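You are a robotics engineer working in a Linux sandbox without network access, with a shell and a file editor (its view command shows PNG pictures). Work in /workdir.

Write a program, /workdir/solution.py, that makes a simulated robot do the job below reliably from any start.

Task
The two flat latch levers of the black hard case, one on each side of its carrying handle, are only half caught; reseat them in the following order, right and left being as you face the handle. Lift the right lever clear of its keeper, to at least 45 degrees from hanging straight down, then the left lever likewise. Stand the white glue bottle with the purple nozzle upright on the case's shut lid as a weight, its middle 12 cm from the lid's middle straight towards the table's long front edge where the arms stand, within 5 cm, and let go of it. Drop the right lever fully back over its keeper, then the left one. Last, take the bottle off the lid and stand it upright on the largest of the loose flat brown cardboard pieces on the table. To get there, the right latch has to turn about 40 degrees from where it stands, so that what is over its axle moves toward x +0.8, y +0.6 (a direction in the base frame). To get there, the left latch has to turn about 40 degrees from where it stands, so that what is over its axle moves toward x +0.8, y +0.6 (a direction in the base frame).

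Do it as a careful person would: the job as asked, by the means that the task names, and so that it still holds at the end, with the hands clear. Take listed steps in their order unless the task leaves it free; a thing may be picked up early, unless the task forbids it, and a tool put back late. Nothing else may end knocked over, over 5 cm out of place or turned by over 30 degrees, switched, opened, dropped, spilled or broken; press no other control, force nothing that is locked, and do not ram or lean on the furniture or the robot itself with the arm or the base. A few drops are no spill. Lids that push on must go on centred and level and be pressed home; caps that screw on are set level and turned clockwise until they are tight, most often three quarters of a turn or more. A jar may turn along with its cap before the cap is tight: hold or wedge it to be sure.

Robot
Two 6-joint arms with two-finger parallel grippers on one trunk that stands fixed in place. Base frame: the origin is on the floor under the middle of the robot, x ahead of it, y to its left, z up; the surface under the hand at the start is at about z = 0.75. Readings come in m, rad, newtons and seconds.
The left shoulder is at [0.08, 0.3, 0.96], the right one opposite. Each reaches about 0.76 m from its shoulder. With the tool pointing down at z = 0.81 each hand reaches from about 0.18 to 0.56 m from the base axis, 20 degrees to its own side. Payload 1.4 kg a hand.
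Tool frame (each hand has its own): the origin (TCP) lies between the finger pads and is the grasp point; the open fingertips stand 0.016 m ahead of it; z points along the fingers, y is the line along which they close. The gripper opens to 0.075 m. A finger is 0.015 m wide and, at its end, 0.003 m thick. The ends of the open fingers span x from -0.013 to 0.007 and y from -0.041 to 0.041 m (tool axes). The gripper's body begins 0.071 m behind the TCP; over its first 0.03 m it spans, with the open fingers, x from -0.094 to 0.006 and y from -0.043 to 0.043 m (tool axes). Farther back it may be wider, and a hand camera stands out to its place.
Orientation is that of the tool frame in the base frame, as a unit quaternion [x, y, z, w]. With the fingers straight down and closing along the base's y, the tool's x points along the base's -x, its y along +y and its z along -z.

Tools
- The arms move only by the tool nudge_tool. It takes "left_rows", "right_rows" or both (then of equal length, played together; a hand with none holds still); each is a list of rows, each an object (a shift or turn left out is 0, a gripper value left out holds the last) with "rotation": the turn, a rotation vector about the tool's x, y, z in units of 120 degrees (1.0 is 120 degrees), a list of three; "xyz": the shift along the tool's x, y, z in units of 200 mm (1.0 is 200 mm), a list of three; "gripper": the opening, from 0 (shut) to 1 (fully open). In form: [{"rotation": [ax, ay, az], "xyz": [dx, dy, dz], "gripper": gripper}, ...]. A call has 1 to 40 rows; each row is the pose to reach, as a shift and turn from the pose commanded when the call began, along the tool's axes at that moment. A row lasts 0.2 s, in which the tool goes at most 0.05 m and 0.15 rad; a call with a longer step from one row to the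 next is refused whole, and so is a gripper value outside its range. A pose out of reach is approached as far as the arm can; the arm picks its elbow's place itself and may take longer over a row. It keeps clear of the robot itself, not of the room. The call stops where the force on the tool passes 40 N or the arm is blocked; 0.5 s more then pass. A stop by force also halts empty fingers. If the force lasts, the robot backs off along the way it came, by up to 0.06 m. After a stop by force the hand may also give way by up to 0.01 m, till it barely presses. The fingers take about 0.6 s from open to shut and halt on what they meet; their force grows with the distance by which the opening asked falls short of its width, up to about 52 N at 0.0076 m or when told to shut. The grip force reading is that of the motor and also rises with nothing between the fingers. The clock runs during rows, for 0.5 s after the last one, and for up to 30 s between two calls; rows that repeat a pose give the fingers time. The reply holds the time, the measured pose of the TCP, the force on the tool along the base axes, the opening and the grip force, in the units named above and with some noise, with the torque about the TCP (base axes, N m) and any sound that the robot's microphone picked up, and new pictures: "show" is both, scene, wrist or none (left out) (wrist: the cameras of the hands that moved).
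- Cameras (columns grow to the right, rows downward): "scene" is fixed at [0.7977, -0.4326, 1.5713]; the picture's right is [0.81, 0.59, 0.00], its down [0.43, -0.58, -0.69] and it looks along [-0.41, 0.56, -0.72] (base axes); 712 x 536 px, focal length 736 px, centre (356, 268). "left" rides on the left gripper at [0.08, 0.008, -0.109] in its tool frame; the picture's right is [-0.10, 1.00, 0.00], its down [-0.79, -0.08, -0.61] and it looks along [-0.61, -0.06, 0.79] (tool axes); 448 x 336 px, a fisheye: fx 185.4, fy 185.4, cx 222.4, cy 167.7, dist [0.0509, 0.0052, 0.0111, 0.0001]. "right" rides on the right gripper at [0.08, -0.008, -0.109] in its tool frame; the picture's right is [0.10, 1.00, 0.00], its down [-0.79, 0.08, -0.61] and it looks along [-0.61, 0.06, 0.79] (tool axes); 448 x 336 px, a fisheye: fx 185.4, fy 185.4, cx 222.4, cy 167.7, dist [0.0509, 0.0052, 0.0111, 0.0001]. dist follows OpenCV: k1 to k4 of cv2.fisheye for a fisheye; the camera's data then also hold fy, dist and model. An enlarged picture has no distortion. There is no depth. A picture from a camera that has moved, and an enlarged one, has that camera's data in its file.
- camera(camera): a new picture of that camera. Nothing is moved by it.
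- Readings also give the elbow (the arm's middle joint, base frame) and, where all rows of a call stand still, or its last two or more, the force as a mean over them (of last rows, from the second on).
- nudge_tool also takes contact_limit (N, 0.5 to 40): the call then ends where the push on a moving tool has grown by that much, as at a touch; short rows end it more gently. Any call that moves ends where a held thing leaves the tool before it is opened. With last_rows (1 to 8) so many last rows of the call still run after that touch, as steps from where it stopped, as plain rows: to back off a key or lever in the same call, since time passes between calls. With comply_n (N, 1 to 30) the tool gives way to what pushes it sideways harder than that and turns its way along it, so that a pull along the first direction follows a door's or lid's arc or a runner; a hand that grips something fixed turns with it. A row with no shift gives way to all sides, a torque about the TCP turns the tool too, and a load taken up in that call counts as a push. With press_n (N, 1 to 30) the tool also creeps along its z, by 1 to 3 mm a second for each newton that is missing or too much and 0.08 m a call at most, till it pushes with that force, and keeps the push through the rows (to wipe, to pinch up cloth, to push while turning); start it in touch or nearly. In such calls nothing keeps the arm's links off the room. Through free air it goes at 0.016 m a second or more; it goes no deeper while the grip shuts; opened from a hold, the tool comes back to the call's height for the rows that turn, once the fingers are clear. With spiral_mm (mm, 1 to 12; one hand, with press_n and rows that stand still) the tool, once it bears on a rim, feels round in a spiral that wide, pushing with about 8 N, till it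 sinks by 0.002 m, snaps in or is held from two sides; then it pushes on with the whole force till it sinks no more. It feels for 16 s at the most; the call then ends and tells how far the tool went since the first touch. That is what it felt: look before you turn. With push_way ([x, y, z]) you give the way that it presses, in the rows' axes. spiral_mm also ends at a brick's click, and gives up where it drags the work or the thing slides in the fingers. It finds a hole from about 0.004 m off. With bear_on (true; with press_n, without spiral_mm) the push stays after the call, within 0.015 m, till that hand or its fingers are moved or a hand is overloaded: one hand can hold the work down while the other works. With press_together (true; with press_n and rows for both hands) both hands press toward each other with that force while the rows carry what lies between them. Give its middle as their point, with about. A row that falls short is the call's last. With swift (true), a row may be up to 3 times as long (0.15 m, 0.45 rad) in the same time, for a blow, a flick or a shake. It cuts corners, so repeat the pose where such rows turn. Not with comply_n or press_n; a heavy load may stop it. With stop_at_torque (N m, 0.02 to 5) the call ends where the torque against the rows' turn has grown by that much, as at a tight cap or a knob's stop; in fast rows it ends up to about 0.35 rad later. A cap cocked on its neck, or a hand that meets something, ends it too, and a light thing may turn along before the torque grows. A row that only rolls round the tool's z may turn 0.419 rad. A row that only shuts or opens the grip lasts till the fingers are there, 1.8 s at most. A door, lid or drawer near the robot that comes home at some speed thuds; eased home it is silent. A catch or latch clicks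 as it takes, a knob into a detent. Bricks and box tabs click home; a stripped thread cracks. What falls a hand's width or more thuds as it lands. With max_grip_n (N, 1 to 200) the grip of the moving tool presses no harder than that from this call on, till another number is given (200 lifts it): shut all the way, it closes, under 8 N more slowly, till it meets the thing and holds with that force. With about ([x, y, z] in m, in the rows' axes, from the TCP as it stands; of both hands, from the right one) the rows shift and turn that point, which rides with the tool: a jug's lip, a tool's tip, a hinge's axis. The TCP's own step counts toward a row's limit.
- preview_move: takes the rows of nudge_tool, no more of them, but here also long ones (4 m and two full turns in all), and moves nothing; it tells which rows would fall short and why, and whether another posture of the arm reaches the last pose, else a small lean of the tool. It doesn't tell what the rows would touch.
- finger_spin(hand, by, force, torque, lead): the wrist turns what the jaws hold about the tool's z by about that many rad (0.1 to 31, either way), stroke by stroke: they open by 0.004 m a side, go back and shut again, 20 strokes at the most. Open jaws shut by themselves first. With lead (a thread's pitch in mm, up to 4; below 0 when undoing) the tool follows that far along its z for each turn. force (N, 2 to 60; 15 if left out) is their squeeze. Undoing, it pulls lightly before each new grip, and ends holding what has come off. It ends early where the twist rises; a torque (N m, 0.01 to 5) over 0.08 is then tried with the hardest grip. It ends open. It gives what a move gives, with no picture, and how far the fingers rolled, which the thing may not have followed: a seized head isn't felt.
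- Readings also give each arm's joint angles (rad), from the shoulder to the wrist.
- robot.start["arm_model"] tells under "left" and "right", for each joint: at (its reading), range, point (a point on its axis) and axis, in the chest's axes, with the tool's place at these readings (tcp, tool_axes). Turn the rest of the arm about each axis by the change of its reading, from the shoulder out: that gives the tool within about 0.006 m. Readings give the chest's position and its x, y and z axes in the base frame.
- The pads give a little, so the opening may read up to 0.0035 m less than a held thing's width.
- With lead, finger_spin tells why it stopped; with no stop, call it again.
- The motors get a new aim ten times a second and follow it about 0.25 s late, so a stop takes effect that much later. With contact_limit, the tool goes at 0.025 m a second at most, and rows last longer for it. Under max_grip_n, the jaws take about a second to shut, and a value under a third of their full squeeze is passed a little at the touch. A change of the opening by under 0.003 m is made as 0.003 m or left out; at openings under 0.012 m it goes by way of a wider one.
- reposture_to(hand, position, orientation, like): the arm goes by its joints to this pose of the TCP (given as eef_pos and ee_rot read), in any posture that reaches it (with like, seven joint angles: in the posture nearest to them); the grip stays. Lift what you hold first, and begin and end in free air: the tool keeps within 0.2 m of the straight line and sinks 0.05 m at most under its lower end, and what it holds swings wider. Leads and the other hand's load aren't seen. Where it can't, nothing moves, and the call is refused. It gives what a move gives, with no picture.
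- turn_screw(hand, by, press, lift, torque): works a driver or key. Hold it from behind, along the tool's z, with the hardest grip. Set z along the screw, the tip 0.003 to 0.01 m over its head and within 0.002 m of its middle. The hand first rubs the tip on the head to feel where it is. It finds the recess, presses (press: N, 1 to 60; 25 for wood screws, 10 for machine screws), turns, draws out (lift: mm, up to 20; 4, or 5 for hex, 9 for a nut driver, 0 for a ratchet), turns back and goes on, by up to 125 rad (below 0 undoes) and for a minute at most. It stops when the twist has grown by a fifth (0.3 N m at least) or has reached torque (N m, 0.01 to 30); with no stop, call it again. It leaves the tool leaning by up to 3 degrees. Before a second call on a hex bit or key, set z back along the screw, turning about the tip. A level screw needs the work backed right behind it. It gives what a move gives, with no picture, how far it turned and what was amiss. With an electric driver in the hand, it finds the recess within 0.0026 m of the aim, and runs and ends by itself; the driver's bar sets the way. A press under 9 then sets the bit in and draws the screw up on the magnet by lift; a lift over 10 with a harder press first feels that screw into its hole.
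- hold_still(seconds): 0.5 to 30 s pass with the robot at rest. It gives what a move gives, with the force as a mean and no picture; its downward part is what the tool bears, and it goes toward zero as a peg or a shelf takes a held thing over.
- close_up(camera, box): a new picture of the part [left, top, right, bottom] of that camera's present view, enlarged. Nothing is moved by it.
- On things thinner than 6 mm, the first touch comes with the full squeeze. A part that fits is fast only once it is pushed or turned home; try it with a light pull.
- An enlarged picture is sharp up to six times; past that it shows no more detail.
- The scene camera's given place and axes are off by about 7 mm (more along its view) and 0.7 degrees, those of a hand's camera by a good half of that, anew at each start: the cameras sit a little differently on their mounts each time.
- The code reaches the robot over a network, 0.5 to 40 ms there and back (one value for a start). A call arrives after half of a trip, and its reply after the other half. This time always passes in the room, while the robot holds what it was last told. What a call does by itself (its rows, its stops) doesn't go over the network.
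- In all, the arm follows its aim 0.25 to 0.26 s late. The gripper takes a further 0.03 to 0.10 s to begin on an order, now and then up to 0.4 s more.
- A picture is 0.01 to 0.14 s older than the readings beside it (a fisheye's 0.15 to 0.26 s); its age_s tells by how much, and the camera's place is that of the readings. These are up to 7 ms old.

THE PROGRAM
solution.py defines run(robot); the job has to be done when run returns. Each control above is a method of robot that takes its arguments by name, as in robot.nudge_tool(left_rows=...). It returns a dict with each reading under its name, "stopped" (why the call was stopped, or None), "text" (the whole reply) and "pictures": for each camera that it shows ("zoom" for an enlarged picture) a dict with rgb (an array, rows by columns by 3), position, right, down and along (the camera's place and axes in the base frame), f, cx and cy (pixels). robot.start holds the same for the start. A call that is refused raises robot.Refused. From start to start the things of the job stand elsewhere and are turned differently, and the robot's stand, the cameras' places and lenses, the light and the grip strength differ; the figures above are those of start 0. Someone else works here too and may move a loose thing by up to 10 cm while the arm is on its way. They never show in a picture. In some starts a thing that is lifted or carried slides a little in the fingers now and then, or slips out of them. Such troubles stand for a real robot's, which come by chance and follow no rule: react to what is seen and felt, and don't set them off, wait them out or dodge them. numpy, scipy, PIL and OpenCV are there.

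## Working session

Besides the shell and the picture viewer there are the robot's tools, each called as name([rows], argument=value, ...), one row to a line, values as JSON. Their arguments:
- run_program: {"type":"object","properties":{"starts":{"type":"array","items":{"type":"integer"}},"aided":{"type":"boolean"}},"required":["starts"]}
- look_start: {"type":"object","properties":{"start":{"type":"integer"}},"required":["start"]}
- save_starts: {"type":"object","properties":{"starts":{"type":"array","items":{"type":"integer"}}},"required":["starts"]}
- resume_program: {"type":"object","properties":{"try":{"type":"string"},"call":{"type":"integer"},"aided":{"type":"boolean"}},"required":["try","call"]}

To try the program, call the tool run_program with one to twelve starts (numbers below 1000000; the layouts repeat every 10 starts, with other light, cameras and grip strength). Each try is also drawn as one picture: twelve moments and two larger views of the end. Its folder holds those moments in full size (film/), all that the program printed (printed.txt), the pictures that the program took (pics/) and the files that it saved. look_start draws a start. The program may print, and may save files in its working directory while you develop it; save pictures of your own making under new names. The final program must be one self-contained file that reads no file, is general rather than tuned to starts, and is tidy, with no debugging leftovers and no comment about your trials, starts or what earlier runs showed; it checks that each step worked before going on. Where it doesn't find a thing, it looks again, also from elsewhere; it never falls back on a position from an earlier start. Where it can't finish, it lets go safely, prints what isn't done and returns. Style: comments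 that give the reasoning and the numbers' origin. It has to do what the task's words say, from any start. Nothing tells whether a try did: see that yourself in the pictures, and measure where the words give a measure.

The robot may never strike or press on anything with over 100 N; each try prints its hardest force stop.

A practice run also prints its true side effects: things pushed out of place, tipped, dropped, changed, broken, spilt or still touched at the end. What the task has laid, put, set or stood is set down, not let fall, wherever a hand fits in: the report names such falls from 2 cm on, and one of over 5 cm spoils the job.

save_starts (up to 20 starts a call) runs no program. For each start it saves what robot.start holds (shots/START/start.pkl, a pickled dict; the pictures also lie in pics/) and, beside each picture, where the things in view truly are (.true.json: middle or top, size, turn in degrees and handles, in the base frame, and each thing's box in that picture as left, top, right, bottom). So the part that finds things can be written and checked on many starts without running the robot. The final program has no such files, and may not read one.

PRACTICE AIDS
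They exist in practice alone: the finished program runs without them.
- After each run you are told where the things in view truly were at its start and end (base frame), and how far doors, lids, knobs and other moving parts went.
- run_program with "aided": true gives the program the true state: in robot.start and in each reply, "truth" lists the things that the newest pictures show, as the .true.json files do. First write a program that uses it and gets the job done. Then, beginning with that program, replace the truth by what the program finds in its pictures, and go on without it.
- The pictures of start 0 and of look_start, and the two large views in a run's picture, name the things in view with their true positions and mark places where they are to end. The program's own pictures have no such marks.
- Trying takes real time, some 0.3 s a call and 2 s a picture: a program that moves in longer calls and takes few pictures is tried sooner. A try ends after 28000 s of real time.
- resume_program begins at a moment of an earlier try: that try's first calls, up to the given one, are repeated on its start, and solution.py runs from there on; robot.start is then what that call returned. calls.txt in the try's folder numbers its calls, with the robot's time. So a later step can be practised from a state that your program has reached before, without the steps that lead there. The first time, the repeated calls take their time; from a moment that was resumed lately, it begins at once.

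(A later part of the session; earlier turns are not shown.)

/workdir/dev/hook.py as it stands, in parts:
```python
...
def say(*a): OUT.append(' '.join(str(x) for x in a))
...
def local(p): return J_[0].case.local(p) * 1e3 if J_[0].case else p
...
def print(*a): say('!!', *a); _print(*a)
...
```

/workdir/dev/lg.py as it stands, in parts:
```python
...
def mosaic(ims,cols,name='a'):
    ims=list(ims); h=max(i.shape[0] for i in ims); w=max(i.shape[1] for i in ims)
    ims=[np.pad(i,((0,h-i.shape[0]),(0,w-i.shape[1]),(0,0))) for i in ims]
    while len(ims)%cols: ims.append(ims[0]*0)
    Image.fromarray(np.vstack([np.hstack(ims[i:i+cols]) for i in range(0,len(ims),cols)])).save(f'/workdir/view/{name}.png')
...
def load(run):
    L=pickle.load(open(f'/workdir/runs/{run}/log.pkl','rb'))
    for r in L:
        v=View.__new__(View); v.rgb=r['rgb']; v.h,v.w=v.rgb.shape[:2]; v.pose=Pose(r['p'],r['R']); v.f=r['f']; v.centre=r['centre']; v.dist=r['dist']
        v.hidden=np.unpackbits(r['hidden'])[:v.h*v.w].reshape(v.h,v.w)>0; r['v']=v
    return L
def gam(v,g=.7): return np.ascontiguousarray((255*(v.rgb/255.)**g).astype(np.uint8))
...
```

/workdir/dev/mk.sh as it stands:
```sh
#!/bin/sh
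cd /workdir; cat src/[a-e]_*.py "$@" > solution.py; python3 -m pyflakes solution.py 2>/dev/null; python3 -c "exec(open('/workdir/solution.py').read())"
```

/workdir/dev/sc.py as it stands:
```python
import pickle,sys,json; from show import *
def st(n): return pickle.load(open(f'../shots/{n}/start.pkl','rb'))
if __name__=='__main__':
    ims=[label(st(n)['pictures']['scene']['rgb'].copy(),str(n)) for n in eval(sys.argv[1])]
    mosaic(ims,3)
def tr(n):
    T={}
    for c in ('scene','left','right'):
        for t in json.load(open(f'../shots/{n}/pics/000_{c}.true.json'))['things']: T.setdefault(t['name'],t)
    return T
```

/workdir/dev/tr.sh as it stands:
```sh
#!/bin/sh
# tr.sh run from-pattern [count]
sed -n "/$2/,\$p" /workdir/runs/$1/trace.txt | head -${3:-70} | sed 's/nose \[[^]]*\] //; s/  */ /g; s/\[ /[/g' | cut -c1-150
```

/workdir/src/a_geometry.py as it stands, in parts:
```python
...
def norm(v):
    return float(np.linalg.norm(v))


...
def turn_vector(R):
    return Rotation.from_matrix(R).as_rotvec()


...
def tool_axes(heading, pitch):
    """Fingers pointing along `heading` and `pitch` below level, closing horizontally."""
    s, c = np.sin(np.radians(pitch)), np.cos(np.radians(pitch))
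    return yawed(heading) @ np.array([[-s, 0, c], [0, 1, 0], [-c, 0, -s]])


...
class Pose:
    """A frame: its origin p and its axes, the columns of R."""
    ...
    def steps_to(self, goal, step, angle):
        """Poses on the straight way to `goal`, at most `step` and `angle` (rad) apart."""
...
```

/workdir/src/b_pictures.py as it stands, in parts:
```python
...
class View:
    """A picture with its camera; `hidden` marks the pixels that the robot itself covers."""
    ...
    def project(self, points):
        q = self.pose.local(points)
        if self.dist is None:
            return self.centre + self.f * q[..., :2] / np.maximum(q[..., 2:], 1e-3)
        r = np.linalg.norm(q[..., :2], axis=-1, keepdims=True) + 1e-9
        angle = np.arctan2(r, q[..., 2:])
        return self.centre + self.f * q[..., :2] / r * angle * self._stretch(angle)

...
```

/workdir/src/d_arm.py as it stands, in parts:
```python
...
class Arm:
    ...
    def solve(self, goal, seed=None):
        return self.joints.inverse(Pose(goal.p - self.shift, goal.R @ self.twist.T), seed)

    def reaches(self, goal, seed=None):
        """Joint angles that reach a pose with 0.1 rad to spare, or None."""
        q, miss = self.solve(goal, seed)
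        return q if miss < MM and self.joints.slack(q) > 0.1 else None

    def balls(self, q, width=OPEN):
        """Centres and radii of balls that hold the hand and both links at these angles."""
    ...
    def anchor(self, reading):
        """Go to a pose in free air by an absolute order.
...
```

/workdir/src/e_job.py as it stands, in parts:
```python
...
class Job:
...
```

run_program(starts=[0,1,2,4,5,8], aided=true)

```text
start 0: the program ran to its end; ended at 263 s after 149 calls; force stops 0; side effects: glue bottle was dropped, not set down; glue bottle was let fall 13 cm into its place; picture: runs/017_start0/film.png
truly, at the start (base frame, m): right latch middle [0.686, -0.058, 0.86], turned to 19.6 degrees (shut 0.0, open 70.0); left latch middle [0.553, 0.132, 0.86], turned to 19.6 degrees (shut 0.0, open 70.0); glue bottle middle [0.47, -0.139, 0.837], turned -101.0 degrees; case lid middle [0.769, 0.142, 0.898], turned to 0.4 degrees (shut 0.0, open 112.0); cardboard sheet middle [0.305, 0.034, 0.751], turned 157.0 degrees; pencil middle [0.48, 0.34, 0.754], turned -70.0 degrees; cardboard offcut middle [0.471, 0.521, 0.751], turned -130.0 degrees; pen pot middle [0.61, 0.46, 0.799], turned -90.0 degrees; cardboard offcut middle [0.391, 0.619, 0.751], turned -65.0 degrees; carrying handle middle [0.627, 0.042, 0.793], turned to 0.0 degrees (shut 0.0, open 90.0); wooden ball middle [0.724, -0.192, 0.778], turned -90.0 degrees; eraser middle [0.515, 0.635, 0.756], turned -105.0 degrees; mug middle [0.63, 0.62, 0.797], turned 40.0 degrees; case computer middle [0.771, 0.143, 0.806], turned -55.0 degrees; wooden ball middle [0.805, -0.407, 0.86], turned 89.0 degrees; craft stick middle [0.495, -0.7, 0.751], turned -78.0 degrees
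truly, at the end (base frame, m): right latch middle [0.693, -0.054, 0.856], turned to -0.0 degrees (shut 0.0, open 70.0); left latch middle [0.559, 0.137, 0.856], turned to -0.0 degrees (shut 0.0, open 70.0); glue bottle middle [0.285, 0.068, 0.84], turned -19.0 degrees; case lid middle [0.769, 0.142, 0.898], turned to 0.2 degrees (shut 0.0, open 112.0); cardboard sheet middle [0.305, 0.034, 0.751], turned 157.0 degrees; pencil middle [0.48, 0.34, 0.754], turned -70.0 degrees; craft stick middle [0.495, -0.7, 0.751], turned -78.0 degrees; carrying handle middle [0.627, 0.042, 0.793], turned to -0.0 degrees (shut 0.0, open 90.0)
truly, parts that move: right latch turns from 0 (shut) to 70 (open) degrees: 19.6 at the start, -0 to 60.7 on the way, -0 at the end; left latch turns from 0 (shut) to 70 (open) degrees: 19.6 at the start, -0 to 58.2 on the way, -0 at the end; case lid turns from 0 (shut) to 112 (open) degrees: 0.4 at the start, 0.1 to 0.5 on the way, 0.2 at the end; carrying handle turns from 0 (shut) to 90 (open) degrees: 0 at the start, 0 to 0 on the way, -0 at the end
The job is done.

start 1: the program ran to its end; ended at 264 s after 161 calls; force stops 0; side effects: none; picture: runs/017_start1/film.png
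truly, at the start (base frame, m): right latch middle [0.736, -0.008, 0.86], turned to 19.6 degrees (shut 0.0, open 70.0); left latch middle [0.603, 0.182, 0.86], turned to 19.6 degrees (shut 0.0, open 70.0); glue bottle middle [0.513, -0.086, 0.837], turned -48.0 degrees; case lid middle [0.819, 0.192, 0.898], turned to 0.4 degrees (shut 0.0, open 112.0); cardboard sheet middle [0.37, 0.197, 0.751], turned -70.0 degrees; pencil middle [0.53, 0.39, 0.754], turned -70.0 degrees; cardboard offcut middle [0.521, 0.571, 0.751], turned -130.0 degrees; pen pot middle [0.66, 0.51, 0.799], turned -90.0 degrees; carrying handle middle [0.677, 0.092, 0.793], turned to 0.0 degrees (shut 0.0, open 90.0); cardboard offcut middle [0.441, 0.669, 0.751], turned -65.0 degrees; craft stick middle [0.545, -0.65, 0.751], turned -78.0 degrees; wooden ball middle [0.774, -0.142, 0.778], turned -90.0 degrees; eraser middle [0.565, 0.685, 0.756], turned -105.0 degrees; case computer middle [0.821, 0.193, 0.806], turned -55.0 degrees
truly, at the end (base frame, m): right latch middle [0.743, -0.004, 0.856], turned to -0.0 degrees (shut 0.0, open 70.0); left latch middle [0.609, 0.187, 0.856], turned to -0.0 degrees (shut 0.0, open 70.0); glue bottle middle [0.37, 0.198, 0.84], turned 15.0 degrees; case lid middle [0.819, 0.192, 0.898], turned to 0.2 degrees (shut 0.0, open 112.0); cardboard sheet middle [0.37, 0.197, 0.751], turned -70.0 degrees; cardboard offcut middle [0.441, 0.669, 0.751], turned -65.0 degrees; cardboard offcut middle [0.521, 0.571, 0.751], turned -130.0 degrees; pencil middle [0.53, 0.39, 0.754], turned -70.0 degrees; eraser middle [0.565, 0.685, 0.756], turned -105.0 degrees; craft stick middle [0.545, -0.65, 0.751], turned -78.0 degrees; pen pot middle [0.66, 0.51, 0.799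], turned -90.0 degrees
truly, parts that move: right latch turns from 0 (shut) to 70 (open) degrees: 19.6 at the start, -0 to 52.6 on the way, -0 at the end; left latch turns from 0 (shut) to 70 (open) degrees: 19.6 at the start, -0 to 56.5 on the way, -0 at the end; case lid turns from 0 (shut) to 112 (open) degrees: 0.4 at the start, 0.2 to 0.5 on the way, 0.2 at the end; carrying handle turns from 0 (shut) to 90 (open) degrees: 0 at the start, 0 to 0 on the way, -0 at the end
The job is done.

start 2: the program ran to its end; ended at 204 s after 121 calls; force stops 0; side effects: none; picture: runs/017_start2/film.png
truly, at the start (base frame, m): right latch middle [0.686, -0.058, 0.86], turned to 19.6 degrees (shut 0.0, open 70.0); left latch middle [0.553, 0.132, 0.86], turned to 19.6 degrees (shut 0.0, open 70.0); glue bottle middle [0.478, -0.051, 0.837], turned -91.0 degrees; case lid middle [0.769, 0.142, 0.898], turned to 0.4 degrees (shut 0.0, open 112.0); cardboard sheet middle [0.36, 0.166, 0.751], turned -25.0 degrees; pencil middle [0.48, 0.34, 0.754], turned -70.0 degrees; cardboard offcut middle [0.471, 0.521, 0.751], turned -130.0 degrees; pen pot middle [0.61, 0.46, 0.799], turned -90.0 degrees; cardboard offcut middle [0.391, 0.619, 0.751], turned -65.0 degrees; carrying handle middle [0.627, 0.042, 0.793], turned to 0.0 degrees (shut 0.0, open 90.0); wooden ball middle [0.724, -0.192, 0.778], turned -90.0 degrees; eraser middle [0.515, 0.635, 0.756], turned -105.0 degrees; mug middle [0.63, 0.62, 0.797], turned 40.0 degrees; case computer middle [0.771, 0.143, 0.806], turned -55.0 degrees; wooden ball middle [0.805, -0.407, 0.86], turned 89.0 degrees; craft stick middle [0.495, -0.7, 0.751], turned -78.0 degrees
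truly, at the end (base frame, m): right latch middle [0.693, -0.054, 0.856], turned to 0.0 degrees (shut 0.0, open 70.0); left latch middle [0.559, 0.137, 0.856], turned to -0.0 degrees (shut 0.0, open 70.0); glue bottle middle [0.361, 0.17, 0.84], turned -63.0 degrees; case lid middle [0.769, 0.142, 0.898], turned to 0.2 degrees (shut 0.0, open 112.0); cardboard sheet middle [0.36, 0.166, 0.751], turned -25.0 degrees; cardboard offcut middle [0.391, 0.619, 0.751], turned -65.0 degrees; cardboard offcut middle [0.471, 0.521, 0.751], turned -130.0 degrees; pencil middle [0.48, 0.34, 0.754], turned -70.0 degrees; eraser middle [0.515, 0.635, 0.756], turned -105.0 degrees; craft stick middle [0.495, -0.7, 0.751], turned -78.0 degrees; pen pot middle [0.61, 0.46, 0.799], turned -90.0 degrees; mug middle [0.63, 0.62, 0.797], turned 40.0 degrees
truly, parts that move: right latch turns from 0 (shut) to 70 (open) degrees: 19.6 at the start, -0 to 59.1 on the way, 0 at the end; left latch turns from 0 (shut) to 70 (open) degrees: 19.6 at the start, -0 to 59.2 on the way, -0 at the end; case lid turns from 0 (shut) to 112 (open) degrees: 0.4 at the start, 0.1 to 0.5 on the way, 0.2 at the end; carrying handle turns from 0 (shut) to 90 (open) degrees: 0 at the start, 0 to 0 on the way, -0 at the end
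The job is done.

start 4: the program ran to its end; ended at 277 s after 164 calls; force stops 0; side effects: none; picture: runs/017_start4/film.png
truly, at the start (base frame, m): right latch middle [0.686, -0.058, 0.86], turned to 19.6 degrees (shut 0.0, open 70.0); left latch middle [0.553, 0.132, 0.86], turned to 19.6 degrees (shut 0.0, open 70.0); glue bottle middle [0.47, -0.12, 0.837], turned -90.0 degrees; case lid middle [0.769, 0.142, 0.898], turned to 0.4 degrees (shut 0.0, open 112.0); cardboard sheet middle [0.377, 0.081, 0.751], turned -127.0 degrees; pencil middle [0.48, 0.34, 0.754], turned -70.0 degrees; cardboard offcut middle [0.471, 0.521, 0.751], turned -130.0 degrees; pen pot middle [0.61, 0.46, 0.799], turned -90.0 degrees; cardboard offcut middle [0.391, 0.619, 0.751], turned -65.0 degrees; carrying handle middle [0.627, 0.042, 0.793], turned to 0.0 degrees (shut 0.0, open 90.0); wooden ball middle [0.724, -0.192, 0.778], turned -90.0 degrees; eraser middle [0.515, 0.635, 0.756], turned -105.0 degrees; mug middle [0.63, 0.62, 0.797], turned 40.0 degrees; case computer middle [0.771, 0.143, 0.806], turned -55.0 degrees; wooden ball middle [0.805, -0.407, 0.86], turned 89.0 degrees; craft stick middle [0.495, -0.7, 0.751], turned -78.0 degrees
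truly, at the end (base frame, m): right latch middle [0.693, -0.054, 0.856], turned to -0.0 degrees (shut 0.0, open 70.0); left latch middle [0.559, 0.137, 0.856], turned to -0.0 degrees (shut 0.0, open 70.0); glue bottle middle [0.381, 0.073, 0.84], turned -2.0 degrees; case lid middle [0.769, 0.142, 0.898], turned to 0.2 degrees (shut 0.0, open 112.0); cardboard sheet middle [0.377, 0.081, 0.751], turned -127.0 degrees; cardboard offcut middle [0.391, 0.619, 0.751], turned -65.0 degrees; cardboard offcut middle [0.471, 0.521, 0.751], turned -130.0 degrees; pencil middle [0.48, 0.34, 0.754], turned -70.0 degrees; eraser middle [0.515, 0.635, 0.756], turned -105.0 degrees; pen pot middle [0.61, 0.46, 0.799], turned -90.0 degrees; craft stick middle [0.495, -0.7, 0.751], turned -78.0 degrees; mug middle [0.63, 0.62, 0.797], turned 40.0 degrees
truly, parts that move: right latch turns from 0 (shut) to 70 (open) degrees: 19.6 at the start, -0 to 58.9 on the way, -0 at the end; left latch turns from 0 (shut) to 70 (open) degrees: 19.6 at the start, -0 to 56.5 on the way, -0 at the end; case lid turns from 0 (shut) to 112 (open) degrees: 0.4 at the start, 0.1 to 0.5 on the way, 0.2 at the end; carrying handle turns from 0 (shut) to 90 (open) degrees: 0 at the start, 0 to 0 on the way, -0 at the end
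Setback in 'stand the bottle on the cardboard': the left arm was stopped: stopped in row 8 (left hand): the held thing left the tool; the commanded pose is now the measured one
Setback in 'stand the bottle on the cardboard': the left arm was stopped: stopped in row 4 (left hand): the held thing left the tool; the commanded pose is now the measured one
The job is done.

start 5: the program ran to its end; ended at 119 s after 79 calls; force stops 1, the hardest at 40 N; side effects: glue bottle tipped; picture: runs/017_start5/film.png
truly, at the start (base frame, m): right latch middle [0.686, -0.108, 0.86], turned to 19.6 degrees (shut 0.0, open 70.0); left latch middle [0.553, 0.082, 0.86], turned to 19.6 degrees (shut 0.0, open 70.0); glue bottle middle [0.463, -0.164, 0.837], turned -168.0 degrees; case lid middle [0.769, 0.092, 0.898], turned to 0.4 degrees (shut 0.0, open 112.0); cardboard sheet middle [0.321, -0.047, 0.751], turned -54.0 degrees; pencil middle [0.48, 0.29, 0.754], turned -70.0 degrees; cardboard offcut middle [0.471, 0.471, 0.751], turned -130.0 degrees; pen pot middle [0.61, 0.41, 0.799], turned -90.0 degrees; cardboard offcut middle [0.391, 0.569, 0.751], turned -65.0 degrees; eraser middle [0.515, 0.585, 0.756], turned -105.0 degrees; wooden ball middle [0.724, -0.242, 0.778], turned -90.0 degrees; mug middle [0.63, 0.57, 0.797], turned 40.0 degrees; carrying handle middle [0.627, -0.008, 0.793], turned to 0.0 degrees (shut 0.0, open 90.0); wooden ball middle [0.805, -0.457, 0.86], turned 89.0 degrees; case computer middle [0.771, 0.093, 0.806], turned -55.0 degrees
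truly, at the end (base frame, m): right latch middle [0.678, -0.114, 0.871], turned to 59.0 degrees (shut 0.0, open 70.0); left latch middle [0.545, 0.076, 0.871], turned to 59.1 degrees (shut 0.0, open 70.0); glue bottle middle [0.62, 0.119, 0.931], turned 25.0 degrees; case lid middle [0.769, 0.092, 0.898], turned to 0.3 degrees (shut 0.0, open 112.0); cardboard sheet middle [0.321, -0.047, 0.751], turned -54.0 degrees; cardboard offcut middle [0.391, 0.569, 0.751], turned -65.0 degrees; cardboard offcut middle [0.471, 0.471, 0.751], turned -130.0 degrees; eraser middle [0.515, 0.585, 0.756], turned -105.0 degrees; pencil middle [0.48, 0.29, 0.754], turned -70.0 degrees; pen pot middle [0.61, 0.41, 0.799], turned -90.0 degrees; craft stick middle [0.495, -0.75, 0.751], turned -78.0 degrees; mug middle [0.63, 0.57, 0.797], turned 40.0 degrees
truly, parts that move: right latch turns from 0 (shut) to 70 (open) degrees: 19.6 at the start, 19.5 to 59.1 on the way, 59 at the end; left latch turns from 0 (shut) to 70 (open) degrees: 19.6 at the start, 18.8 to 59.2 on the way, 59.1 at the end; case lid turns from 0 (shut) to 112 (open) degrees: 0.4 at the start, 0.1 to 0.5 on the way, 0.3 at the end; carrying handle turns from 0 (shut) to 90 (open) degrees: 0 at the start, 0 to 0 on the way, -0 at the end
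Setback in 'stand the bottle on the lid': the left arm was stopped: stopped in row 10 (left hand): the force on the tool passed its limit at 40 N (the readings are from after the stop); the commanded pose is now the measured one
Setback in 'stand the bottle on the lid': the bottle has fallen over
Setback in 'stand the bottle on the lid': the bottle has fallen over
Setback in 'stand the bottle on the lid': the bottle has fallen over
Not done: stand the bottle on the lid; drop the right lever; drop the left lever; stand the bottle on the cardboard

start 8: the program ran to its end; ended at 196 s after 119 calls; force stops 0; side effects: none; picture: runs/017_start8/film.png
truly, at the start (base frame, m): right latch middle [0.686, -0.108, 0.86], turned to 19.6 degrees (shut 0.0, open 70.0); left latch middle [0.553, 0.082, 0.86], turned to 19.6 degrees (shut 0.0, open 70.0); glue bottle middle [0.472, -0.147, 0.837], turned 87.0 degrees; case lid middle [0.769, 0.092, 0.898], turned to 0.4 degrees (shut 0.0, open 112.0); cardboard sheet middle [0.304, 0.049, 0.751], turned -38.0 degrees; pencil middle [0.48, 0.29, 0.754], turned -70.0 degrees; cardboard offcut middle [0.471, 0.471, 0.751], turned -130.0 degrees; pen pot middle [0.61, 0.41, 0.799], turned -90.0 degrees; cardboard offcut middle [0.391, 0.569, 0.751], turned -65.0 degrees; eraser middle [0.515, 0.585, 0.756], turned -105.0 degrees; wooden ball middle [0.724, -0.242, 0.778], turned -90.0 degrees; mug middle [0.63, 0.57, 0.797], turned 40.0 degrees; carrying handle middle [0.627, -0.008, 0.793], turned to 0.0 degrees (shut 0.0, open 90.0); wooden ball middle [0.805, -0.457, 0.86], turned 89.0 degrees; case computer middle [0.771, 0.093, 0.806], turned -55.0 degrees
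truly, at the end (base frame, m): right latch middle [0.693, -0.104, 0.856], turned to -0.0 degrees (shut 0.0, open 70.0); left latch middle [0.559, 0.087, 0.856], turned to -0.0 degrees (shut 0.0, open 70.0); glue bottle middle [0.306, 0.044, 0.84], turned 95.0 degrees; case lid middle [0.769, 0.092, 0.898], turned to 0.2 degrees (shut 0.0, open 112.0); cardboard sheet middle [0.304, 0.049, 0.751], turned -38.0 degrees; cardboard offcut middle [0.391, 0.569, 0.751], turned -65.0 degrees; cardboard offcut middle [0.471, 0.471, 0.751], turned -130.0 degrees; eraser middle [0.515, 0.585, 0.756], turned -105.0 degrees; pencil middle [0.48, 0.29, 0.754], turned -70.0 degrees; pen pot middle [0.61, 0.41, 0.799], turned -90.0 degrees; craft stick middle [0.495, -0.75, 0.751], turned -78.0 degrees; mug middle [0.63, 0.57, 0.797], turned 40.0 degrees
truly, parts that move: right latch turns from 0 (shut) to 70 (open) degrees: 19.6 at the start, -0 to 59.2 on the way, -0 at the end; left latch turns from 0 (shut) to 70 (open) degrees: 19.6 at the start, -0 to 56.2 on the way, -0 at the end; case lid turns from 0 (shut) to 112 (open) degrees: 0.4 at the start, 0.1 to 0.5 on the way, 0.2 at the end; carrying handle turns from 0 (shut) to 90 (open) degrees: 0 at the start, 0 to 0 on the way, -0 at the end
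The job is done.
```

```bash
cd /workdir; python3 dev/sm.py 017; f() { grep -v survey | sed 's/ t [0-9.]* / /; s/\(\] [-0-9.]* [0-9]*\) \[.*/\1/'; }; echo; echo S0; tail -32 runs/017_start0/trace.txt | sed 's/nose \[[^]]*\] //; s/  */ /g; s/\[ /[/g' | cut -c1-130 | f; echo S5; dev/tr.sh 017_start5 '>> stand_bottle' 36 | f
```

```text
017_start0 LCtlpLtlpSStlp front min 0.68 bottle .74,.67,.81,.78,.89,.89 hover 0.89,0.92,0.88 lev 24,22,20,60,24,22,58,50,8,56,8
    up [60.7, 58.2] lid miss 6 mm max tilt 9 end [-0.0, -0.0, 0.2] sheet miss 39 mm sheets 1
017_start1 LCtlpLtlpSStlp front min 0.60 bottle .84,.82,.83,.80,.92,.90 hover 1.05,0.97,0.83 lev 24,22,20,50,24,22,56,54,0,54,8
    up [52.5, 56.4] lid miss 6 mm max tilt 2 end [-0.0, -0.0, 0.2] sheet miss 1 mm sheets 1
017_start2 LLtlpSStlp front min 0.65 bottle .76,.73,.89,.89 hover 0.96,0.84 lev 22,24,22,58,26,22,58,60,10,56,10
    up [59.0, 59.2] lid miss 9 mm max tilt 3 end [0.0, -0.0, 0.2] sheet miss 4 mm sheets 1
017_start4 LLtlpSStlpWtlWtlp front min 0.67 bottle .86,.78,.94,.94,.95,.95,.96,.94 hover 0.85,0.81 lev 24,24,22,58,24,22,56,58,8,54,8
    up [58.8, 56.5] lid miss 7 mm max tilt 3 end [-0.0, -0.0, 0.2] sheet miss 9 mm sheets 1
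    !! Setback in 'stand the bottle on the cardboard': the left arm was stopped: stopped in row 8 (left hand): the held thing left the tool; the commanded pose is now the mea
    !! Setback in 'stand the bottle on the cardboard': the left arm was stopped: stopped in row 4 (left hand): the held thing left the tool; the commanded pose is now the mea
017_start5 LLtlpWWWW front min 0.69 bottle .91,.86 hover  lev 6,24,22,48,26,22,58
    !! Setback in 'stand the bottle on the lid': the left arm was stopped: stopped in row 10 (left hand): the force on the tool passed its limit at 40 N (the readings are fro
    !! Setback in 'stand the bottle on the lid': the bottle has fallen over
    !! Setback in 'stand the bottle on the lid': the bottle has fallen over
    !! Setback in 'stand the bottle on the lid': the bottle has fallen over
    !! Not done: stand the bottle on the lid; drop the right lever; drop the left lever; stand the bottle on the cardboard
017_start8 LLtlpSStlp front min 0.63 bottle .73,.67,.85,.80 hover 1.06,0.83 lev 24,24,22,58,24,22,54,60,8,52,8
    up [59.1, 56.2] lid miss 4 mm max tilt 2 end [-0.0, -0.0, 0.2] sheet miss 5 mm sheets 1

S0
 bias left [-7.5 4.1 -6.3] [-1. 2.1 0.4]
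 l #132 p [640. 149. 991.] lag [-2.4 -1.5 1.5] F [-7.4, 2.3, -1.7] w 0.075 0.1 
 TRUTH [-0.0, -0.0, 0.2] [0.645, 0.147, 0.997] -12.0 0
 l #133 p [641. 149. 991.] lag [-2.1 -1.7 1.5] F [-5.8, 2.9, 0.0] w 0.0413 30.8 
 TRUTH [-0.0, -0.0, 0.2] [0.644, 0.147, 1.019] -12.0 1
 l #134 p [640. 149. 1015.] lag [-5.5 1. -41.9] F [-0.5, 0.0, -5.4] w 0.0413 30.7 
>> put_bottle left call 134
 TRUTH [-0.0, -0.0, 0.2] [0.302, 0.041, 0.907] -19.0 2
 l #135 p [294. 36. 901.] lag [-4.7 2.3 23.2] F [-2.6, 2.2, 7.8] w 0.0413 30.6 ["left hand out of reach, approached as far
 [44] bottle 0.88 [6.1 3.7 3. ] lean [-0.3 -1.6]
 TRUTH [-0.0, -0.0, 0.2] [0.299, 0.038, 0.906] -19.0 1
 l #138 p [291. 34. 900.] lag [-1.1 3.7 41.4] F [-0.5, 0.6, 7.7] w 0.0413 30.8 ["left hand out of reach, approached as far
>> set_down left call 138
 TRUTH [-0.0, -0.0, 0.2] [0.299, 0.04, 0.906] -20.0 2
 l #139 p [291. 35. 900.] lag [-3.2 2. 67.9] F [-2.0, 1.9, 7.9] w 0.0413 31.0 ["left hand out of reach, approached as far 
 TRUTH [-0.0, -0.0, 0.2] [0.294, 0.047, 0.9] -20.0 4
 l #140 p [287. 43. 894.] lag [-3.2 3. 75.8] F [-2.2, 0.8, 6.5] w 0.0413 30.1 ["left hand out of reach, approached as far 
 TRUTH [-0.0, -0.0, 0.2] [0.294, 0.048, 0.9] -19.0 5
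 l #141 p [286. 44. 893.] lag [-3.4 4.5 83.2] F [-1.6, 0.3, 3.7] w 0.0413 31.0 ["left hand out of reach, approached as far
 TRUTH [-0.0, -0.0, 0.2] [0.292, 0.052, 0.972] -19.0 9
 l #142 p [284. 49. 966.] lag [-2.6 4.5 72.8] F [0.2, 2.7, -6.9] w 0.0413 30.6 
 TRUTH [-0.0, -0.0, 0.2] [0.284, 0.081, 0.842] -18.0 8
 l #143 p [287. 46. 974.] lag [0.8 1.5 80.7] F [1.0, -0.3, -1.7] w 0.075 0.0 ['heard: thud']
 TRUTH [-0.0, -0.0, 0.2] [0.285, 0.068, 0.84] -19.0 0
 l #144 p [206. 55. 1111.] lag [1.2 -4.7 85.9] F [3.6, 4.1, -4.5] w 0.075 0.0 
 l #145 p [283. 120. 1204.] lag [50.5 -382.9 209.6] F [-0.2, 1.9, -3.8] w 0.075 0.1 ['left hand out of reach, approached a
 l #147 p [238. 159. 963.] lag [6.3 -343.8 -31.5] F [0.3, -2.8, 2.5] w 0.075 0.1 
 [45] best_of 0.98 [270.8 73. 750.6] up 1.0
 [46] best_of 1.04 [272.3 72.7 751.3] up 1.0
!! The job is done.
S5
>> stand_bottle call 43
>> take_bottle left call 44
 l #45 p [380. -170. 1001.] lag [2.1 3.6 4.3] F [-2.0, 13.3, -3.4] w 0.075 0.1 
 l #47 p [378. -170. 869.] lag [0.6 -2.5 8.2] F [-1.4, 2.7, 2.2] w 0.075 0.1 
 [18] bottle 0.93 [1. -1.6 -2. ] lean [0. -0.1]
 [18] best_of 0.92 [462.8 -167.4 748.2] up 1.0
 [18] bottle 0.91 [0.6 -0.3 -0.1] lean [0. 0.]
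 bias left [-1.7 -0.4 1.2] [-0.2 0.8 1.3]
 l #49 p [414. -168. 852.] lag [-2.9 0.9 4. ] F [-3.5, 8.8, 0.8] w 0.075 0.0 
 [19] bottle 0.86 [3.3 2.9 0.9] lean [-0. -0.3]
 [19] best_of 0.86 [464.3 -163.3 750.6] up 1.0
 [19] bottle 0.86 [0.2 -0.1 0.7] lean [0. -0.3]
 bias left [-4.8 -2.5 -0.1] [-0.1 0.8 1.1]
 l #51 p [465. -166. 829.] lag [-2.4 1.1 4.2] F [-6.6, 11.1, 2.9] w 0.075 0.0 
 TRUTH [59.0, 59.1, 0.5] [0.463, -0.166, 0.838] -170.0 0
 l #52 p [466. -168. 830.] lag [-0.8 -1.1 6. ] F [-3.1, 5.8, 1.1] w 0.0419 31.0 
 TRUTH [59.0, 59.1, 0.5] [0.462, -0.165, 0.861] -170.0 1
 l #53 p [465. -167. 855.] lag [-7.2 6.7 -34.6] F [0.2, 1.1, -5.3] w 0.0417 30.0 
>> put_bottle left call 53
 TRUTH [59.0, 59.1, 0.2] [0.624, 0.082, 1.001] 169.0 23
 TRUTH [59.1, 59.2, 0.1] [0.645, 0.083, 0.945] 93.0 88
 l #55 p [632. 85. 929.] lag [0. 0. 0.] F [5.3, -2.4, 4.7] w 0.0405 33.3 stopped in row 10 (left hand): the force on the tool passed its limit 
!! Setback in 'stand the bottle on the lid': the left arm was stopped: stopped in row 10 (left hand): the force on the tool passed its limit at 40 N (
>> withdraw call 55
>> set_down left call 55
 TRUTH [59.1, 59.2, 0.3] [0.634, 0.089, 0.957] 54.0 91
 l #56 p [618. 88. 943.] lag [-7.5 1.6 -54.6] F [-1.7, 1.0, -3.2] w 0.0405 32.7 ['left hand out of reach, approached as far as the arm can: row
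 TRUTH [59.0, 59.2, 0.4] [0.63, 0.089, 0.944] 30.0 93
 l #57 p [615. 90. 930.] lag [-7.6 2.2 -45.7] F [-4.9, 2.2, -0.7] w 0.0405 32.9 ['stops so far: 1, the hardest at 40 N']
 TRUTH [59.0, 59.1, 0.3] [0.634, 0.088, 0.943] 39.0 92
 l #58 p [618. 89. 929.] lag [-8.2 2.5 -40.8] F [-0.8, 1.0, 0.8] w 0.0405 32.4 ['stops so far: 1, the hardest at 40 N']
 TRUTH [59.0, 59.1, 0.1] [0.641, 0.085, 0.942] 60.0 91
 l #59 p [620. 87. 911.] lag [1.3 -2. -17.8] F [-1.4, 1.0, 4.2] w 0.0405 32.8 ['stops so far: 1, the hardest at 40 N']
 TRUTH [59.0, 59.1, 0.1] [0.645, 0.093, 0.942] 69.0 90
```

```bash
cd /workdir; grep -h "out of reach\|stopped in" runs/017_start0/trace.txt runs/017_start5/trace.txt | sed 's/.*lag/lag/' | cut -c1-420 | sed -n '1p;3p;6p;7p;8p;10p'; ls runs/017_start5 runs/017_start5/film; sed -n '53,56p' runs/017_start5/calls.txt | cut -c1-300; cd dev; python3 - <<'EOF'
from sc import st
import numpy as np
m=st(0)['arm_model']['left']
for k in ('at','range','point','axis'): print(k,np.round(m[k],3).tolist())
EOF
```

```text
lag [-4.7  2.3 23.2] F [-2.6, 2.2, 7.8] w 0.0413 30.6  ["left hand out of reach, approached as far as the arm can: row 28 (row 28: the arm would meet the robot's body; short by 0.007 m and 0.0 rad)"]
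lag [-3.2  2.  67.9] F [-2.0, 1.9, 7.9] w 0.0413 31.0  ["left hand out of reach, approached as far as the arm can: row 11 (row 11: the arm would meet the robot's body; short by 0.007 m and 0.0 rad)"]
lag [  50.5 -382.9  209.6] F [-0.2, 1.9, -3.8] w 0.075 0.1  ['left hand out of reach, approached as far as the arm can: row 11 (row 11: joint 4 at its end (1 is at the shoulder); short by 0.019 m and 0.07 rad)']
lag [0. 0. 0.] F [5.3, -2.4, 4.7] w 0.0405 33.3 stopped in row 10 (left hand): the force on the tool passed its limit at 40 N (the readings are from after the stop); the commanded pose is now the measured one ['stops so far: 1, the hardest at 40 N', 'stopped in row 10 (left hand): the force on the tool passed its limit at 40 N (the readings are from after the stop); the commanded pose is now the measured one']
!! Setback in 'stand the bottle on the lid': the left arm was stopped: stopped in row 10 (left hand): the force on the tool passed its limit at 40 N (the readings are from after the stop); the commanded pose is now the measured one
runs/017_start5:
calls.txt
film
film.png
log.pkl
pics
printed.txt
solution.py
trace.txt

runs/017_start5/film:
00_0s.png
01_11s.png
02_21s.png
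03_40s.png
04_45s.png
05_57s.png
06_74s.png
07_93s.png
08_109s.png
09_113s.png
10_115s.png
11_119s.png
53 77.1 s nudge_tool
54 86.3 s nudge_tool
55 88.7 s nudge_tool
56 90.3 s nudge_tool
at [-0.004, 0.466, 0.0, 1.627, 1.044, 1.576, -0.004]
range [[-2.583, 3.019], [-1.536, 2.059], [0.0, 0.0], [0.035, 3.054], [-1.536, 1.536], [0.035, 3.107], [-2.059, 2.059]]
point [[0.06, 0.3, -0.041], [0.08, 0.3, 0.0], [0.08, 0.3, 0.0], [0.199, 0.301, 0.236], [0.441, 0.302, 0.165], [0.481, 0.302, 0.092], [0.441, 0.302, 0.056]]
axis [[0.0, 0.0, -1.0], [-0.004, 1.0, 0.0], [0.0, 0.0, 0.0], [-0.004, 1.0, 0.0], [-0.004, 1.0, 0.0], [1.0, 0.004, 0.004], [-0.004, -0.005, 1.0]]
```

View /workdir/runs/017_start5/film.png

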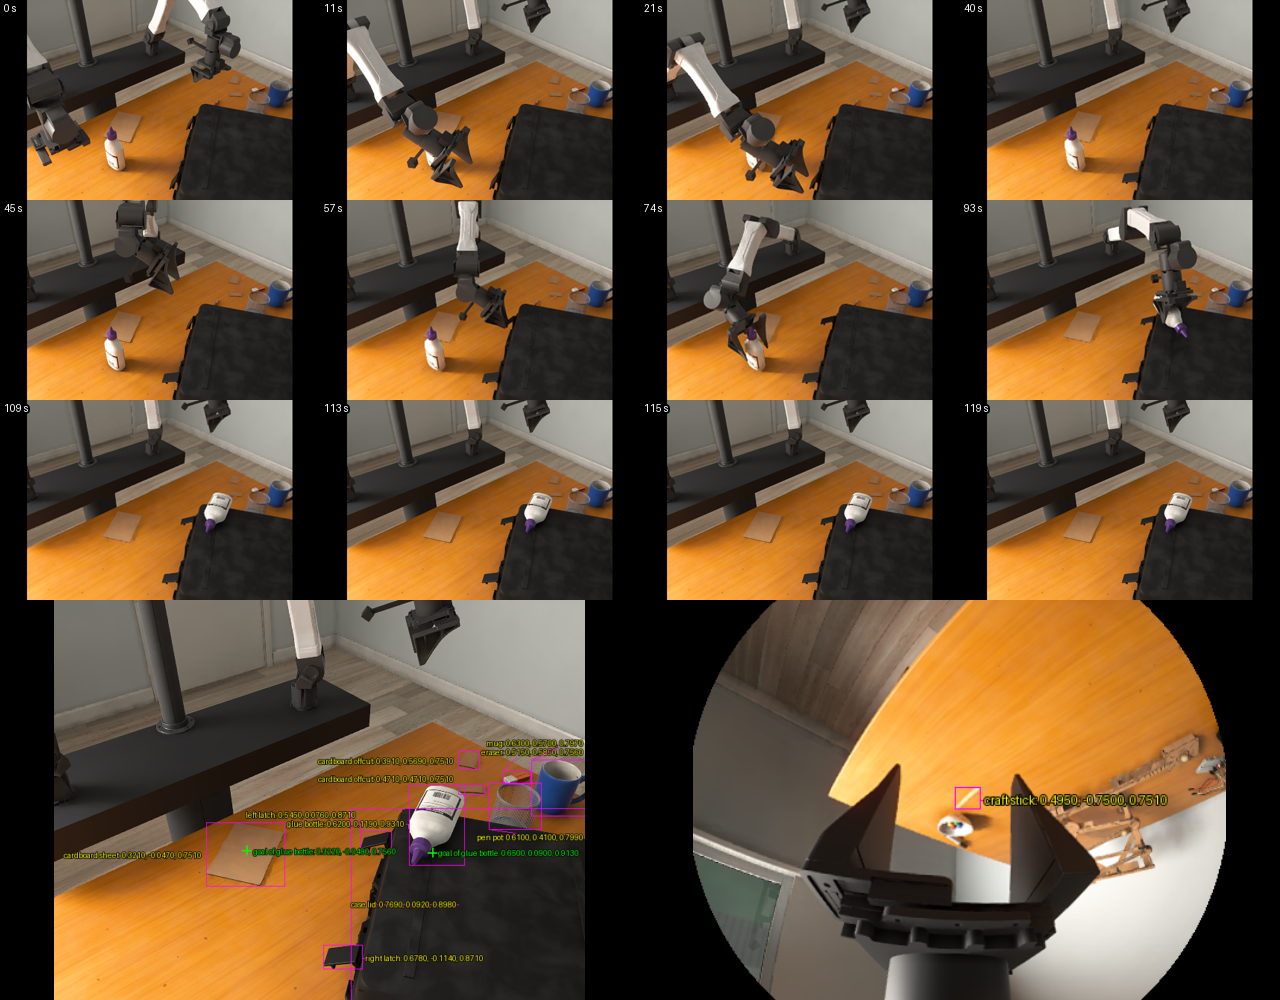

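```bash
cd /workdir; cat > dev/probe.py <<'EOF'
def MAIN(J):
    arm = J.arms['left']; arm.anchor(arm.rest); J.arms['right'].anchor(J.arms['right'].rest)
    rng = np.random.default_rng(0); res = []
    for k in range(400):
        if len(res) >= 70: break
        h, pitch = rng.uniform(-70, 30), rng.choice([19, 25, 35, 60])
        g = Pose([rng.uniform(.17, .33), rng.uniform(-.1, .25), rng.uniform(.82, .9)], tool_axes(h, pitch))
        top = Pose([.42, g.p[1], 1.0], tool_axes(h, pitch)); mid = Pose([.42, g.p[1], g.p[2]], g.R)
        if any(arm.reaches(p) is None for p in (g, mid)): continue
        c, r = arm.balls(arm.solve(g)[0])
        if (c[:14, 0] - r[:14]).min() > .2: continue
        ps = [Pose([.45, .2, 1.0], tool_axes(0, 50)), mid] + mid.steps_to(g, .008, 1)
        rows = [{"xyz": (arm.aim.local(p.p) / 0.2).tolist(), "rotation": (turn_vector(arm.aim.R.T @ p.R) / np.radians(120)).tolist()} for p in ps]
        try: o = J.robot.preview_move(left_rows=rows)
        except J.robot.Refused as e: say('refused', e); continue
        res.append(([(p.p, p.R) for p in ps], o['text']))
    pickle.dump(res, open('probe.pkl', 'wb'))
EOF
dev/mk.sh dev/hook.py dev/probe.py; cd dev; python3 - <<'EOF'
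from lg import *
from sc import st
v=View(st(5)['pictures']['scene']); im=gam(v,.5)
for z,col in ((.86,(0,255,0)),(.80,(255,0,0))):
  for x in (.14,):
    px=v.project(np.array([[x,-.42,z],[x,.42,z],[-.05,.42,z]])); cv2.polylines(im,[px.astype(np.int32)],False,col,1)
cv2.circle(im,tuple(v.project(np.array([.06,.3,.86])).astype(int).tolist()),3,(0,255,0),-1)
cv2.circle(im,tuple(v.project(np.array([0,0,.86])).astype(int).tolist()),3,(0,255,0),-1)
mosaic([im[:400,:500]],1)
EOF
```

```text
(no output)
```

View /workdir/view/a.png

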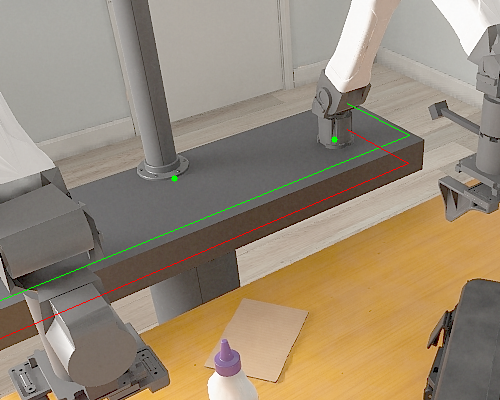

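run_program(starts=[0], aided=true)

```text
start 0: the program ran to its end; ended at 6 s after 72 calls; force stops 0; side effects: none; picture: runs/018_start0/film.png
truly, at the start (base frame, m): right latch middle [0.686, -0.058, 0.86], turned to 19.6 degrees (shut 0.0, open 70.0); left latch middle [0.553, 0.132, 0.86], turned to 19.6 degrees (shut 0.0, open 70.0); glue bottle middle [0.47, -0.139, 0.837], turned -101.0 degrees; case lid middle [0.769, 0.142, 0.898], turned to 0.4 degrees (shut 0.0, open 112.0); cardboard sheet middle [0.305, 0.034, 0.751], turned 157.0 degrees; pencil middle [0.48, 0.34, 0.754], turned -70.0 degrees; cardboard offcut middle [0.471, 0.521, 0.751], turned -130.0 degrees; pen pot middle [0.61, 0.46, 0.799], turned -90.0 degrees; cardboard offcut middle [0.391, 0.619, 0.751], turned -65.0 degrees; carrying handle middle [0.627, 0.042, 0.793], turned to 0.0 degrees (shut 0.0, open 90.0); wooden ball middle [0.724, -0.192, 0.778], turned -90.0 degrees; eraser middle [0.515, 0.635, 0.756], turned -105.0 degrees; mug middle [0.63, 0.62, 0.797], turned 40.0 degrees; case computer middle [0.771, 0.143, 0.806], turned -55.0 degrees; wooden ball middle [0.805, -0.407, 0.86], turned 89.0 degrees; craft stick middle [0.495, -0.7, 0.751], turned -78.0 degrees
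truly, at the end (base frame, m): right latch middle [0.686, -0.058, 0.86], turned to 19.6 degrees (shut 0.0, open 70.0); left latch middle [0.553, 0.132, 0.86], turned to 19.6 degrees (shut 0.0, open 70.0); glue bottle middle [0.47, -0.139, 0.837], turned -101.0 degrees; case lid middle [0.769, 0.142, 0.898], turned to 0.4 degrees (shut 0.0, open 112.0); cardboard sheet middle [0.305, 0.034, 0.751], turned 157.0 degrees; cardboard offcut middle [0.391, 0.619, 0.751], turned -65.0 degrees; cardboard offcut middle [0.471, 0.521, 0.751], turned -130.0 degrees; pencil middle [0.48, 0.34, 0.754], turned -70.0 degrees; eraser middle [0.515, 0.635, 0.756], turned -105.0 degrees; craft stick middle [0.495, -0.7, 0.751], turned -78.0 degrees; pen pot middle [0.61, 0.46, 0.799], turned -90.0 degrees; mug middle [0.63, 0.62, 0.797], turned 40.0 degrees
truly, parts that move: right latch turns from 0 (shut) to 70 (open) degrees: 19.6 at the start, 19.6 to 19.6 on the way, 19.6 at the end; left latch turns from 0 (shut) to 70 (open) degrees: 19.6 at the start, 19.6 to 19.6 on the way, 19.6 at the end; case lid turns from 0 (shut) to 112 (open) degrees: 0.4 at the start, 0.4 to 0.4 on the way, 0.4 at the end; carrying handle turns from 0 (shut) to 90 (open) degrees: 0 at the start, 0 to 0 on the way, 0 at the end
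```

```bash
cd /workdir/dev; cat > t16.py <<'EOF'
from lg import *
from sc import st
import re
res=pickle.load(open('../runs/018_start0/probe.pkl','rb'))
print(res[0][1][:300]); print([t for _,t in res if 'body' in t][0][:500])
class Rb: pass
rb=Rb(); rb.start=st(0); J=Job(rb); arm=J.arms['left']
def room(P,xf,zt):
    c,r=arm.balls(arm.solve(P)[0]); c,r=c[:14],r[:14]
    d=np.linalg.norm(c-np.clip(c,(-.1,-.45,.6),(xf,.45,zt)),axis=1)-r; return d.min()*1e3,d.argmin()
for xf,zt in ((.16,.86),):
  ok=[];bad=[]
  for ps,t in res:
    m=re.search(r'row (\d+): the arm would meet the robot',t)
    if m: k=int(m.group(1)); bad.append(room(Pose(*ps[k-1]),xf,zt)+(k,))
    elif 'row' not in t.split('\n')[-1] or 'short' not in t: ok.append(room(Pose(*ps[-1]),xf,zt))
  print('bad',[(round(a),int(b),k) for a,b,k in sorted(bad)]); print('ok',[(round(a),int(b)) for a,b in sorted(ok)][:15])
EOF
python3 t16.py
```

```text
every row is in reach
left hand would fall short: row 16, 17, 18, 19, 20, 21, 22 (row 16: the arm would meet the robot's body; short by 0.006 m and 0.0 rad; no clear posture reaches the last pose from here; it does with the tool turned by [-0.087, 0.244, 0.0] rad about the base axes)
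bad [(-4, 5, 24), (-4, 5, 29), (-3, 5, 24), (-2, 13, 25), (-2, 5, 17), (-2, 5, 20), (-1, 5, 21), (0, 5, 19), (1, 5, 16), (2, 5, 22), (2, 5, 16), (3, 6, 15), (3, 5, 31), (6, 6, 15), (6, 5, 16), (6, 6, 16), (7, 5, 17), (7, 6, 15), (7, 5, 15), (8, 5, 17), (8, 5, 15), (8, 5, 15), (9, 5, 16), (9, 6, 17), (10, 5, 16), (10, 5, 17), (11, 5, 16), (11, 5, 16)]
ok [(0, 5), (3, 5), (4, 5), (8, 5), (9, 5), (10, 5), (13, 5), (15, 5), (15, 5), (16, 5), (16, 5), (16, 5), (17, 12), (17, 8), (20, 5)]
```

```bash
cd /workdir; grep -c "out of reach" runs/017*/trace.txt; f() { grep -v 'survey\|bottle 0\|best_of\|bias' | sed 's/ t [0-9.]* / /; s/\(\] [-0-9.]* [0-9]*\) \[.*/\1/; s/TRUTH \[[^]]*\]/T/'; }; n=$(grep -n '>> take_bottle' runs/017_start4/trace.txt | sed -n 2p | cut -d: -f1); tail -n +$n runs/017_start4/trace.txt | head -78 | sed 's/nose \[[^]]*\] //; s/  */ /g; s/\[ /[/g' | cut -c1-130 | f
```

```text
runs/017_start0/trace.txt:6
runs/017_start1/trace.txt:1
runs/017_start2/trace.txt:0
runs/017_start4/trace.txt:1
runs/017_start5/trace.txt:1
runs/017_start8/trace.txt:0
>> take_bottle left call 100
 l #101 p [576. 146. 1030.] lag [-3.3 -1.3 0.1] F [-3.4, 0.2, -1.0] w 0.0749 0.1 
 l #103 p [576. 147. 1031.] lag [0.6 -2.2 0.9] F [1.8, -0.3, 0.7] w 0.0749 0.1 
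 l #105 p [609. 136. 1014.] lag [-3.2 -3.2 3.1] F [-9.4, 1.4, -2.3] w 0.0749 0.0 
 l #107 p [657. 121. 992.] lag [-1.9 0.6 5.1] F [-7.5, 2.3, -2.5] w 0.0749 0.0 
 T [0.652, 0.138, 0.998] -17.0 1
 l #108 p [657. 121. 992.] lag [-1.9 0.5 4.8] F [-2.2, 0.8, 0.3] w 0.0409 29.3 
 T [0.65, 0.138, 1.02] -17.0 1
 l #109 p [656. 122. 1017.] lag [-5.2 2.4 -40.9] F [-3.3, 0.4, -7.0] w 0.0409 29.8 
>> put_bottle left call 109
 T [0.62, 0.122, 0.999] -15.0 3
 l #110 p [617. 106. 1044.] lag [0. 0. 0.] F [-0.4, 0.1, -0.4] w 0.0294 29.4 stopped in row 8 (left hand): the held thing 
!! Setback in 'stand the bottle on the cardboard': the left arm was stopped: stopped in row 8 (left hand): the held thing left the
>> withdraw call 110
>> set_down left call 110
 T [0.631, 0.118, 0.998] -18.0 1
 l #111 p [630. 102. 1042.] lag [6.1 -1.6 34.5] F [-2.3, 2.4, 4.2] w 0.029 28.5 
 T [0.632, 0.118, 0.998] -19.0 1
 l #112 p [630. 102. 1040.] lag [15.1 -3.5 65.3] F [-2.5, 1.4, 5.9] w 0.029 28.1 
 T [0.632, 0.117, 0.998] -19.0 1
 l #113 p [630. 102. 1044.] lag [0.3 -0. 3.9] F [-0.5, 0.6, 0.1] w 0.029 27.9 
 T [0.632, 0.119, 0.998] -19.0 0
 l #114 p [630. 101. 1044.] lag [0.2 -0.4 3.8] F [0.7, 1.0, -0.4] w 0.0749 0.0 
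 l #115 p [539. 124. 1063.] lag [2.4 -0.5 -0.3] F [5.2, -1.7, 1.3] w 0.0749 0.0 
 l #118 p [244. 486. 991.] lag [0.8 0.5 0.6] F [1.7, 2.5, 1.4] w 0.0749 0.2 
>> stand_bottle call 120
>> take_bottle left call 121
 l #122 p [555. 127. 1029.] lag [-2.7 3.1 -1.3] F [-3.2, 2.8, 0.3] w 0.0749 0.1 
 l #124 p [555. 129. 1029.] lag [0.6 -0.9 -5. ] F [5.6, -1.6, 1.5] w 0.0749 0.0 
 l #126 p [588. 117. 1014.] lag [-3.8 2.3 0.8] F [-3.3, 2.4, 0.7] w 0.0749 0.2 
 l #128 p [638. 105. 991.] lag [-2.8 -0.2 1.6] F [-7.9, 1.8, -2.1] w 0.0749 0.0 
 T [0.63, 0.116, 0.998] -19.0 0
 l #129 p [638. 105. 991.] lag [-2.7 -0.2 1.8] F [-2.0, 0.3, -0.6] w 0.0409 29.0 
 T [0.628, 0.117, 0.998] -17.0 1
 l #130 p [642. 103. 1041.] lag [0. 0. 0.] F [-3.3, 1.6, -0.3] w 0.0271 29.7 stopped in row 4 (left hand): the held thing 
!! Setback in 'stand the bottle on the cardboard': the left arm was stopped: stopped in row 4 (left hand): the held thing left the
>> withdraw call 130
>> set_down left call 130
 T [0.642, 0.112, 0.998] -18.0 1
 l #131 p [656. 99. 1043.] lag [7.7 -1.8 34.8] F [4.5, -1.6, 5.0] w 0.0271 29.3 
 T [0.642, 0.112, 0.997] -18.0 0
 l #132 p [656. 99. 1040.] lag [16.1 -4.9 66.3] F [-1.0, -0.2, 6.0] w 0.0271 29.2 
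 T [0.643, 0.112, 0.998] -18.0 0
 l #133 p [657. 98. 1044.] lag [0.6 -0.2 3.6] F [-7.7, 2.4, -1.6] w 0.0271 29.7 
 T [0.642, 0.112, 0.998] -18.0 0
 l #134 p [656. 98. 1043.] lag [-0.2 -0.5 2.7] F [-0.2, 0.1, 0.2] w 0.0746 0.0 
 l #135 p [567. 125. 1063.] lag [3.2 1.7 -0. ] F [5.2, -1.4, 1.0] w 0.0746 0.0 
 l #138 p [243. 490. 991.] lag [0.6 -1.3 -0.1] F [1.2, 1.3, 3.0] w 0.0746 0.1 
```

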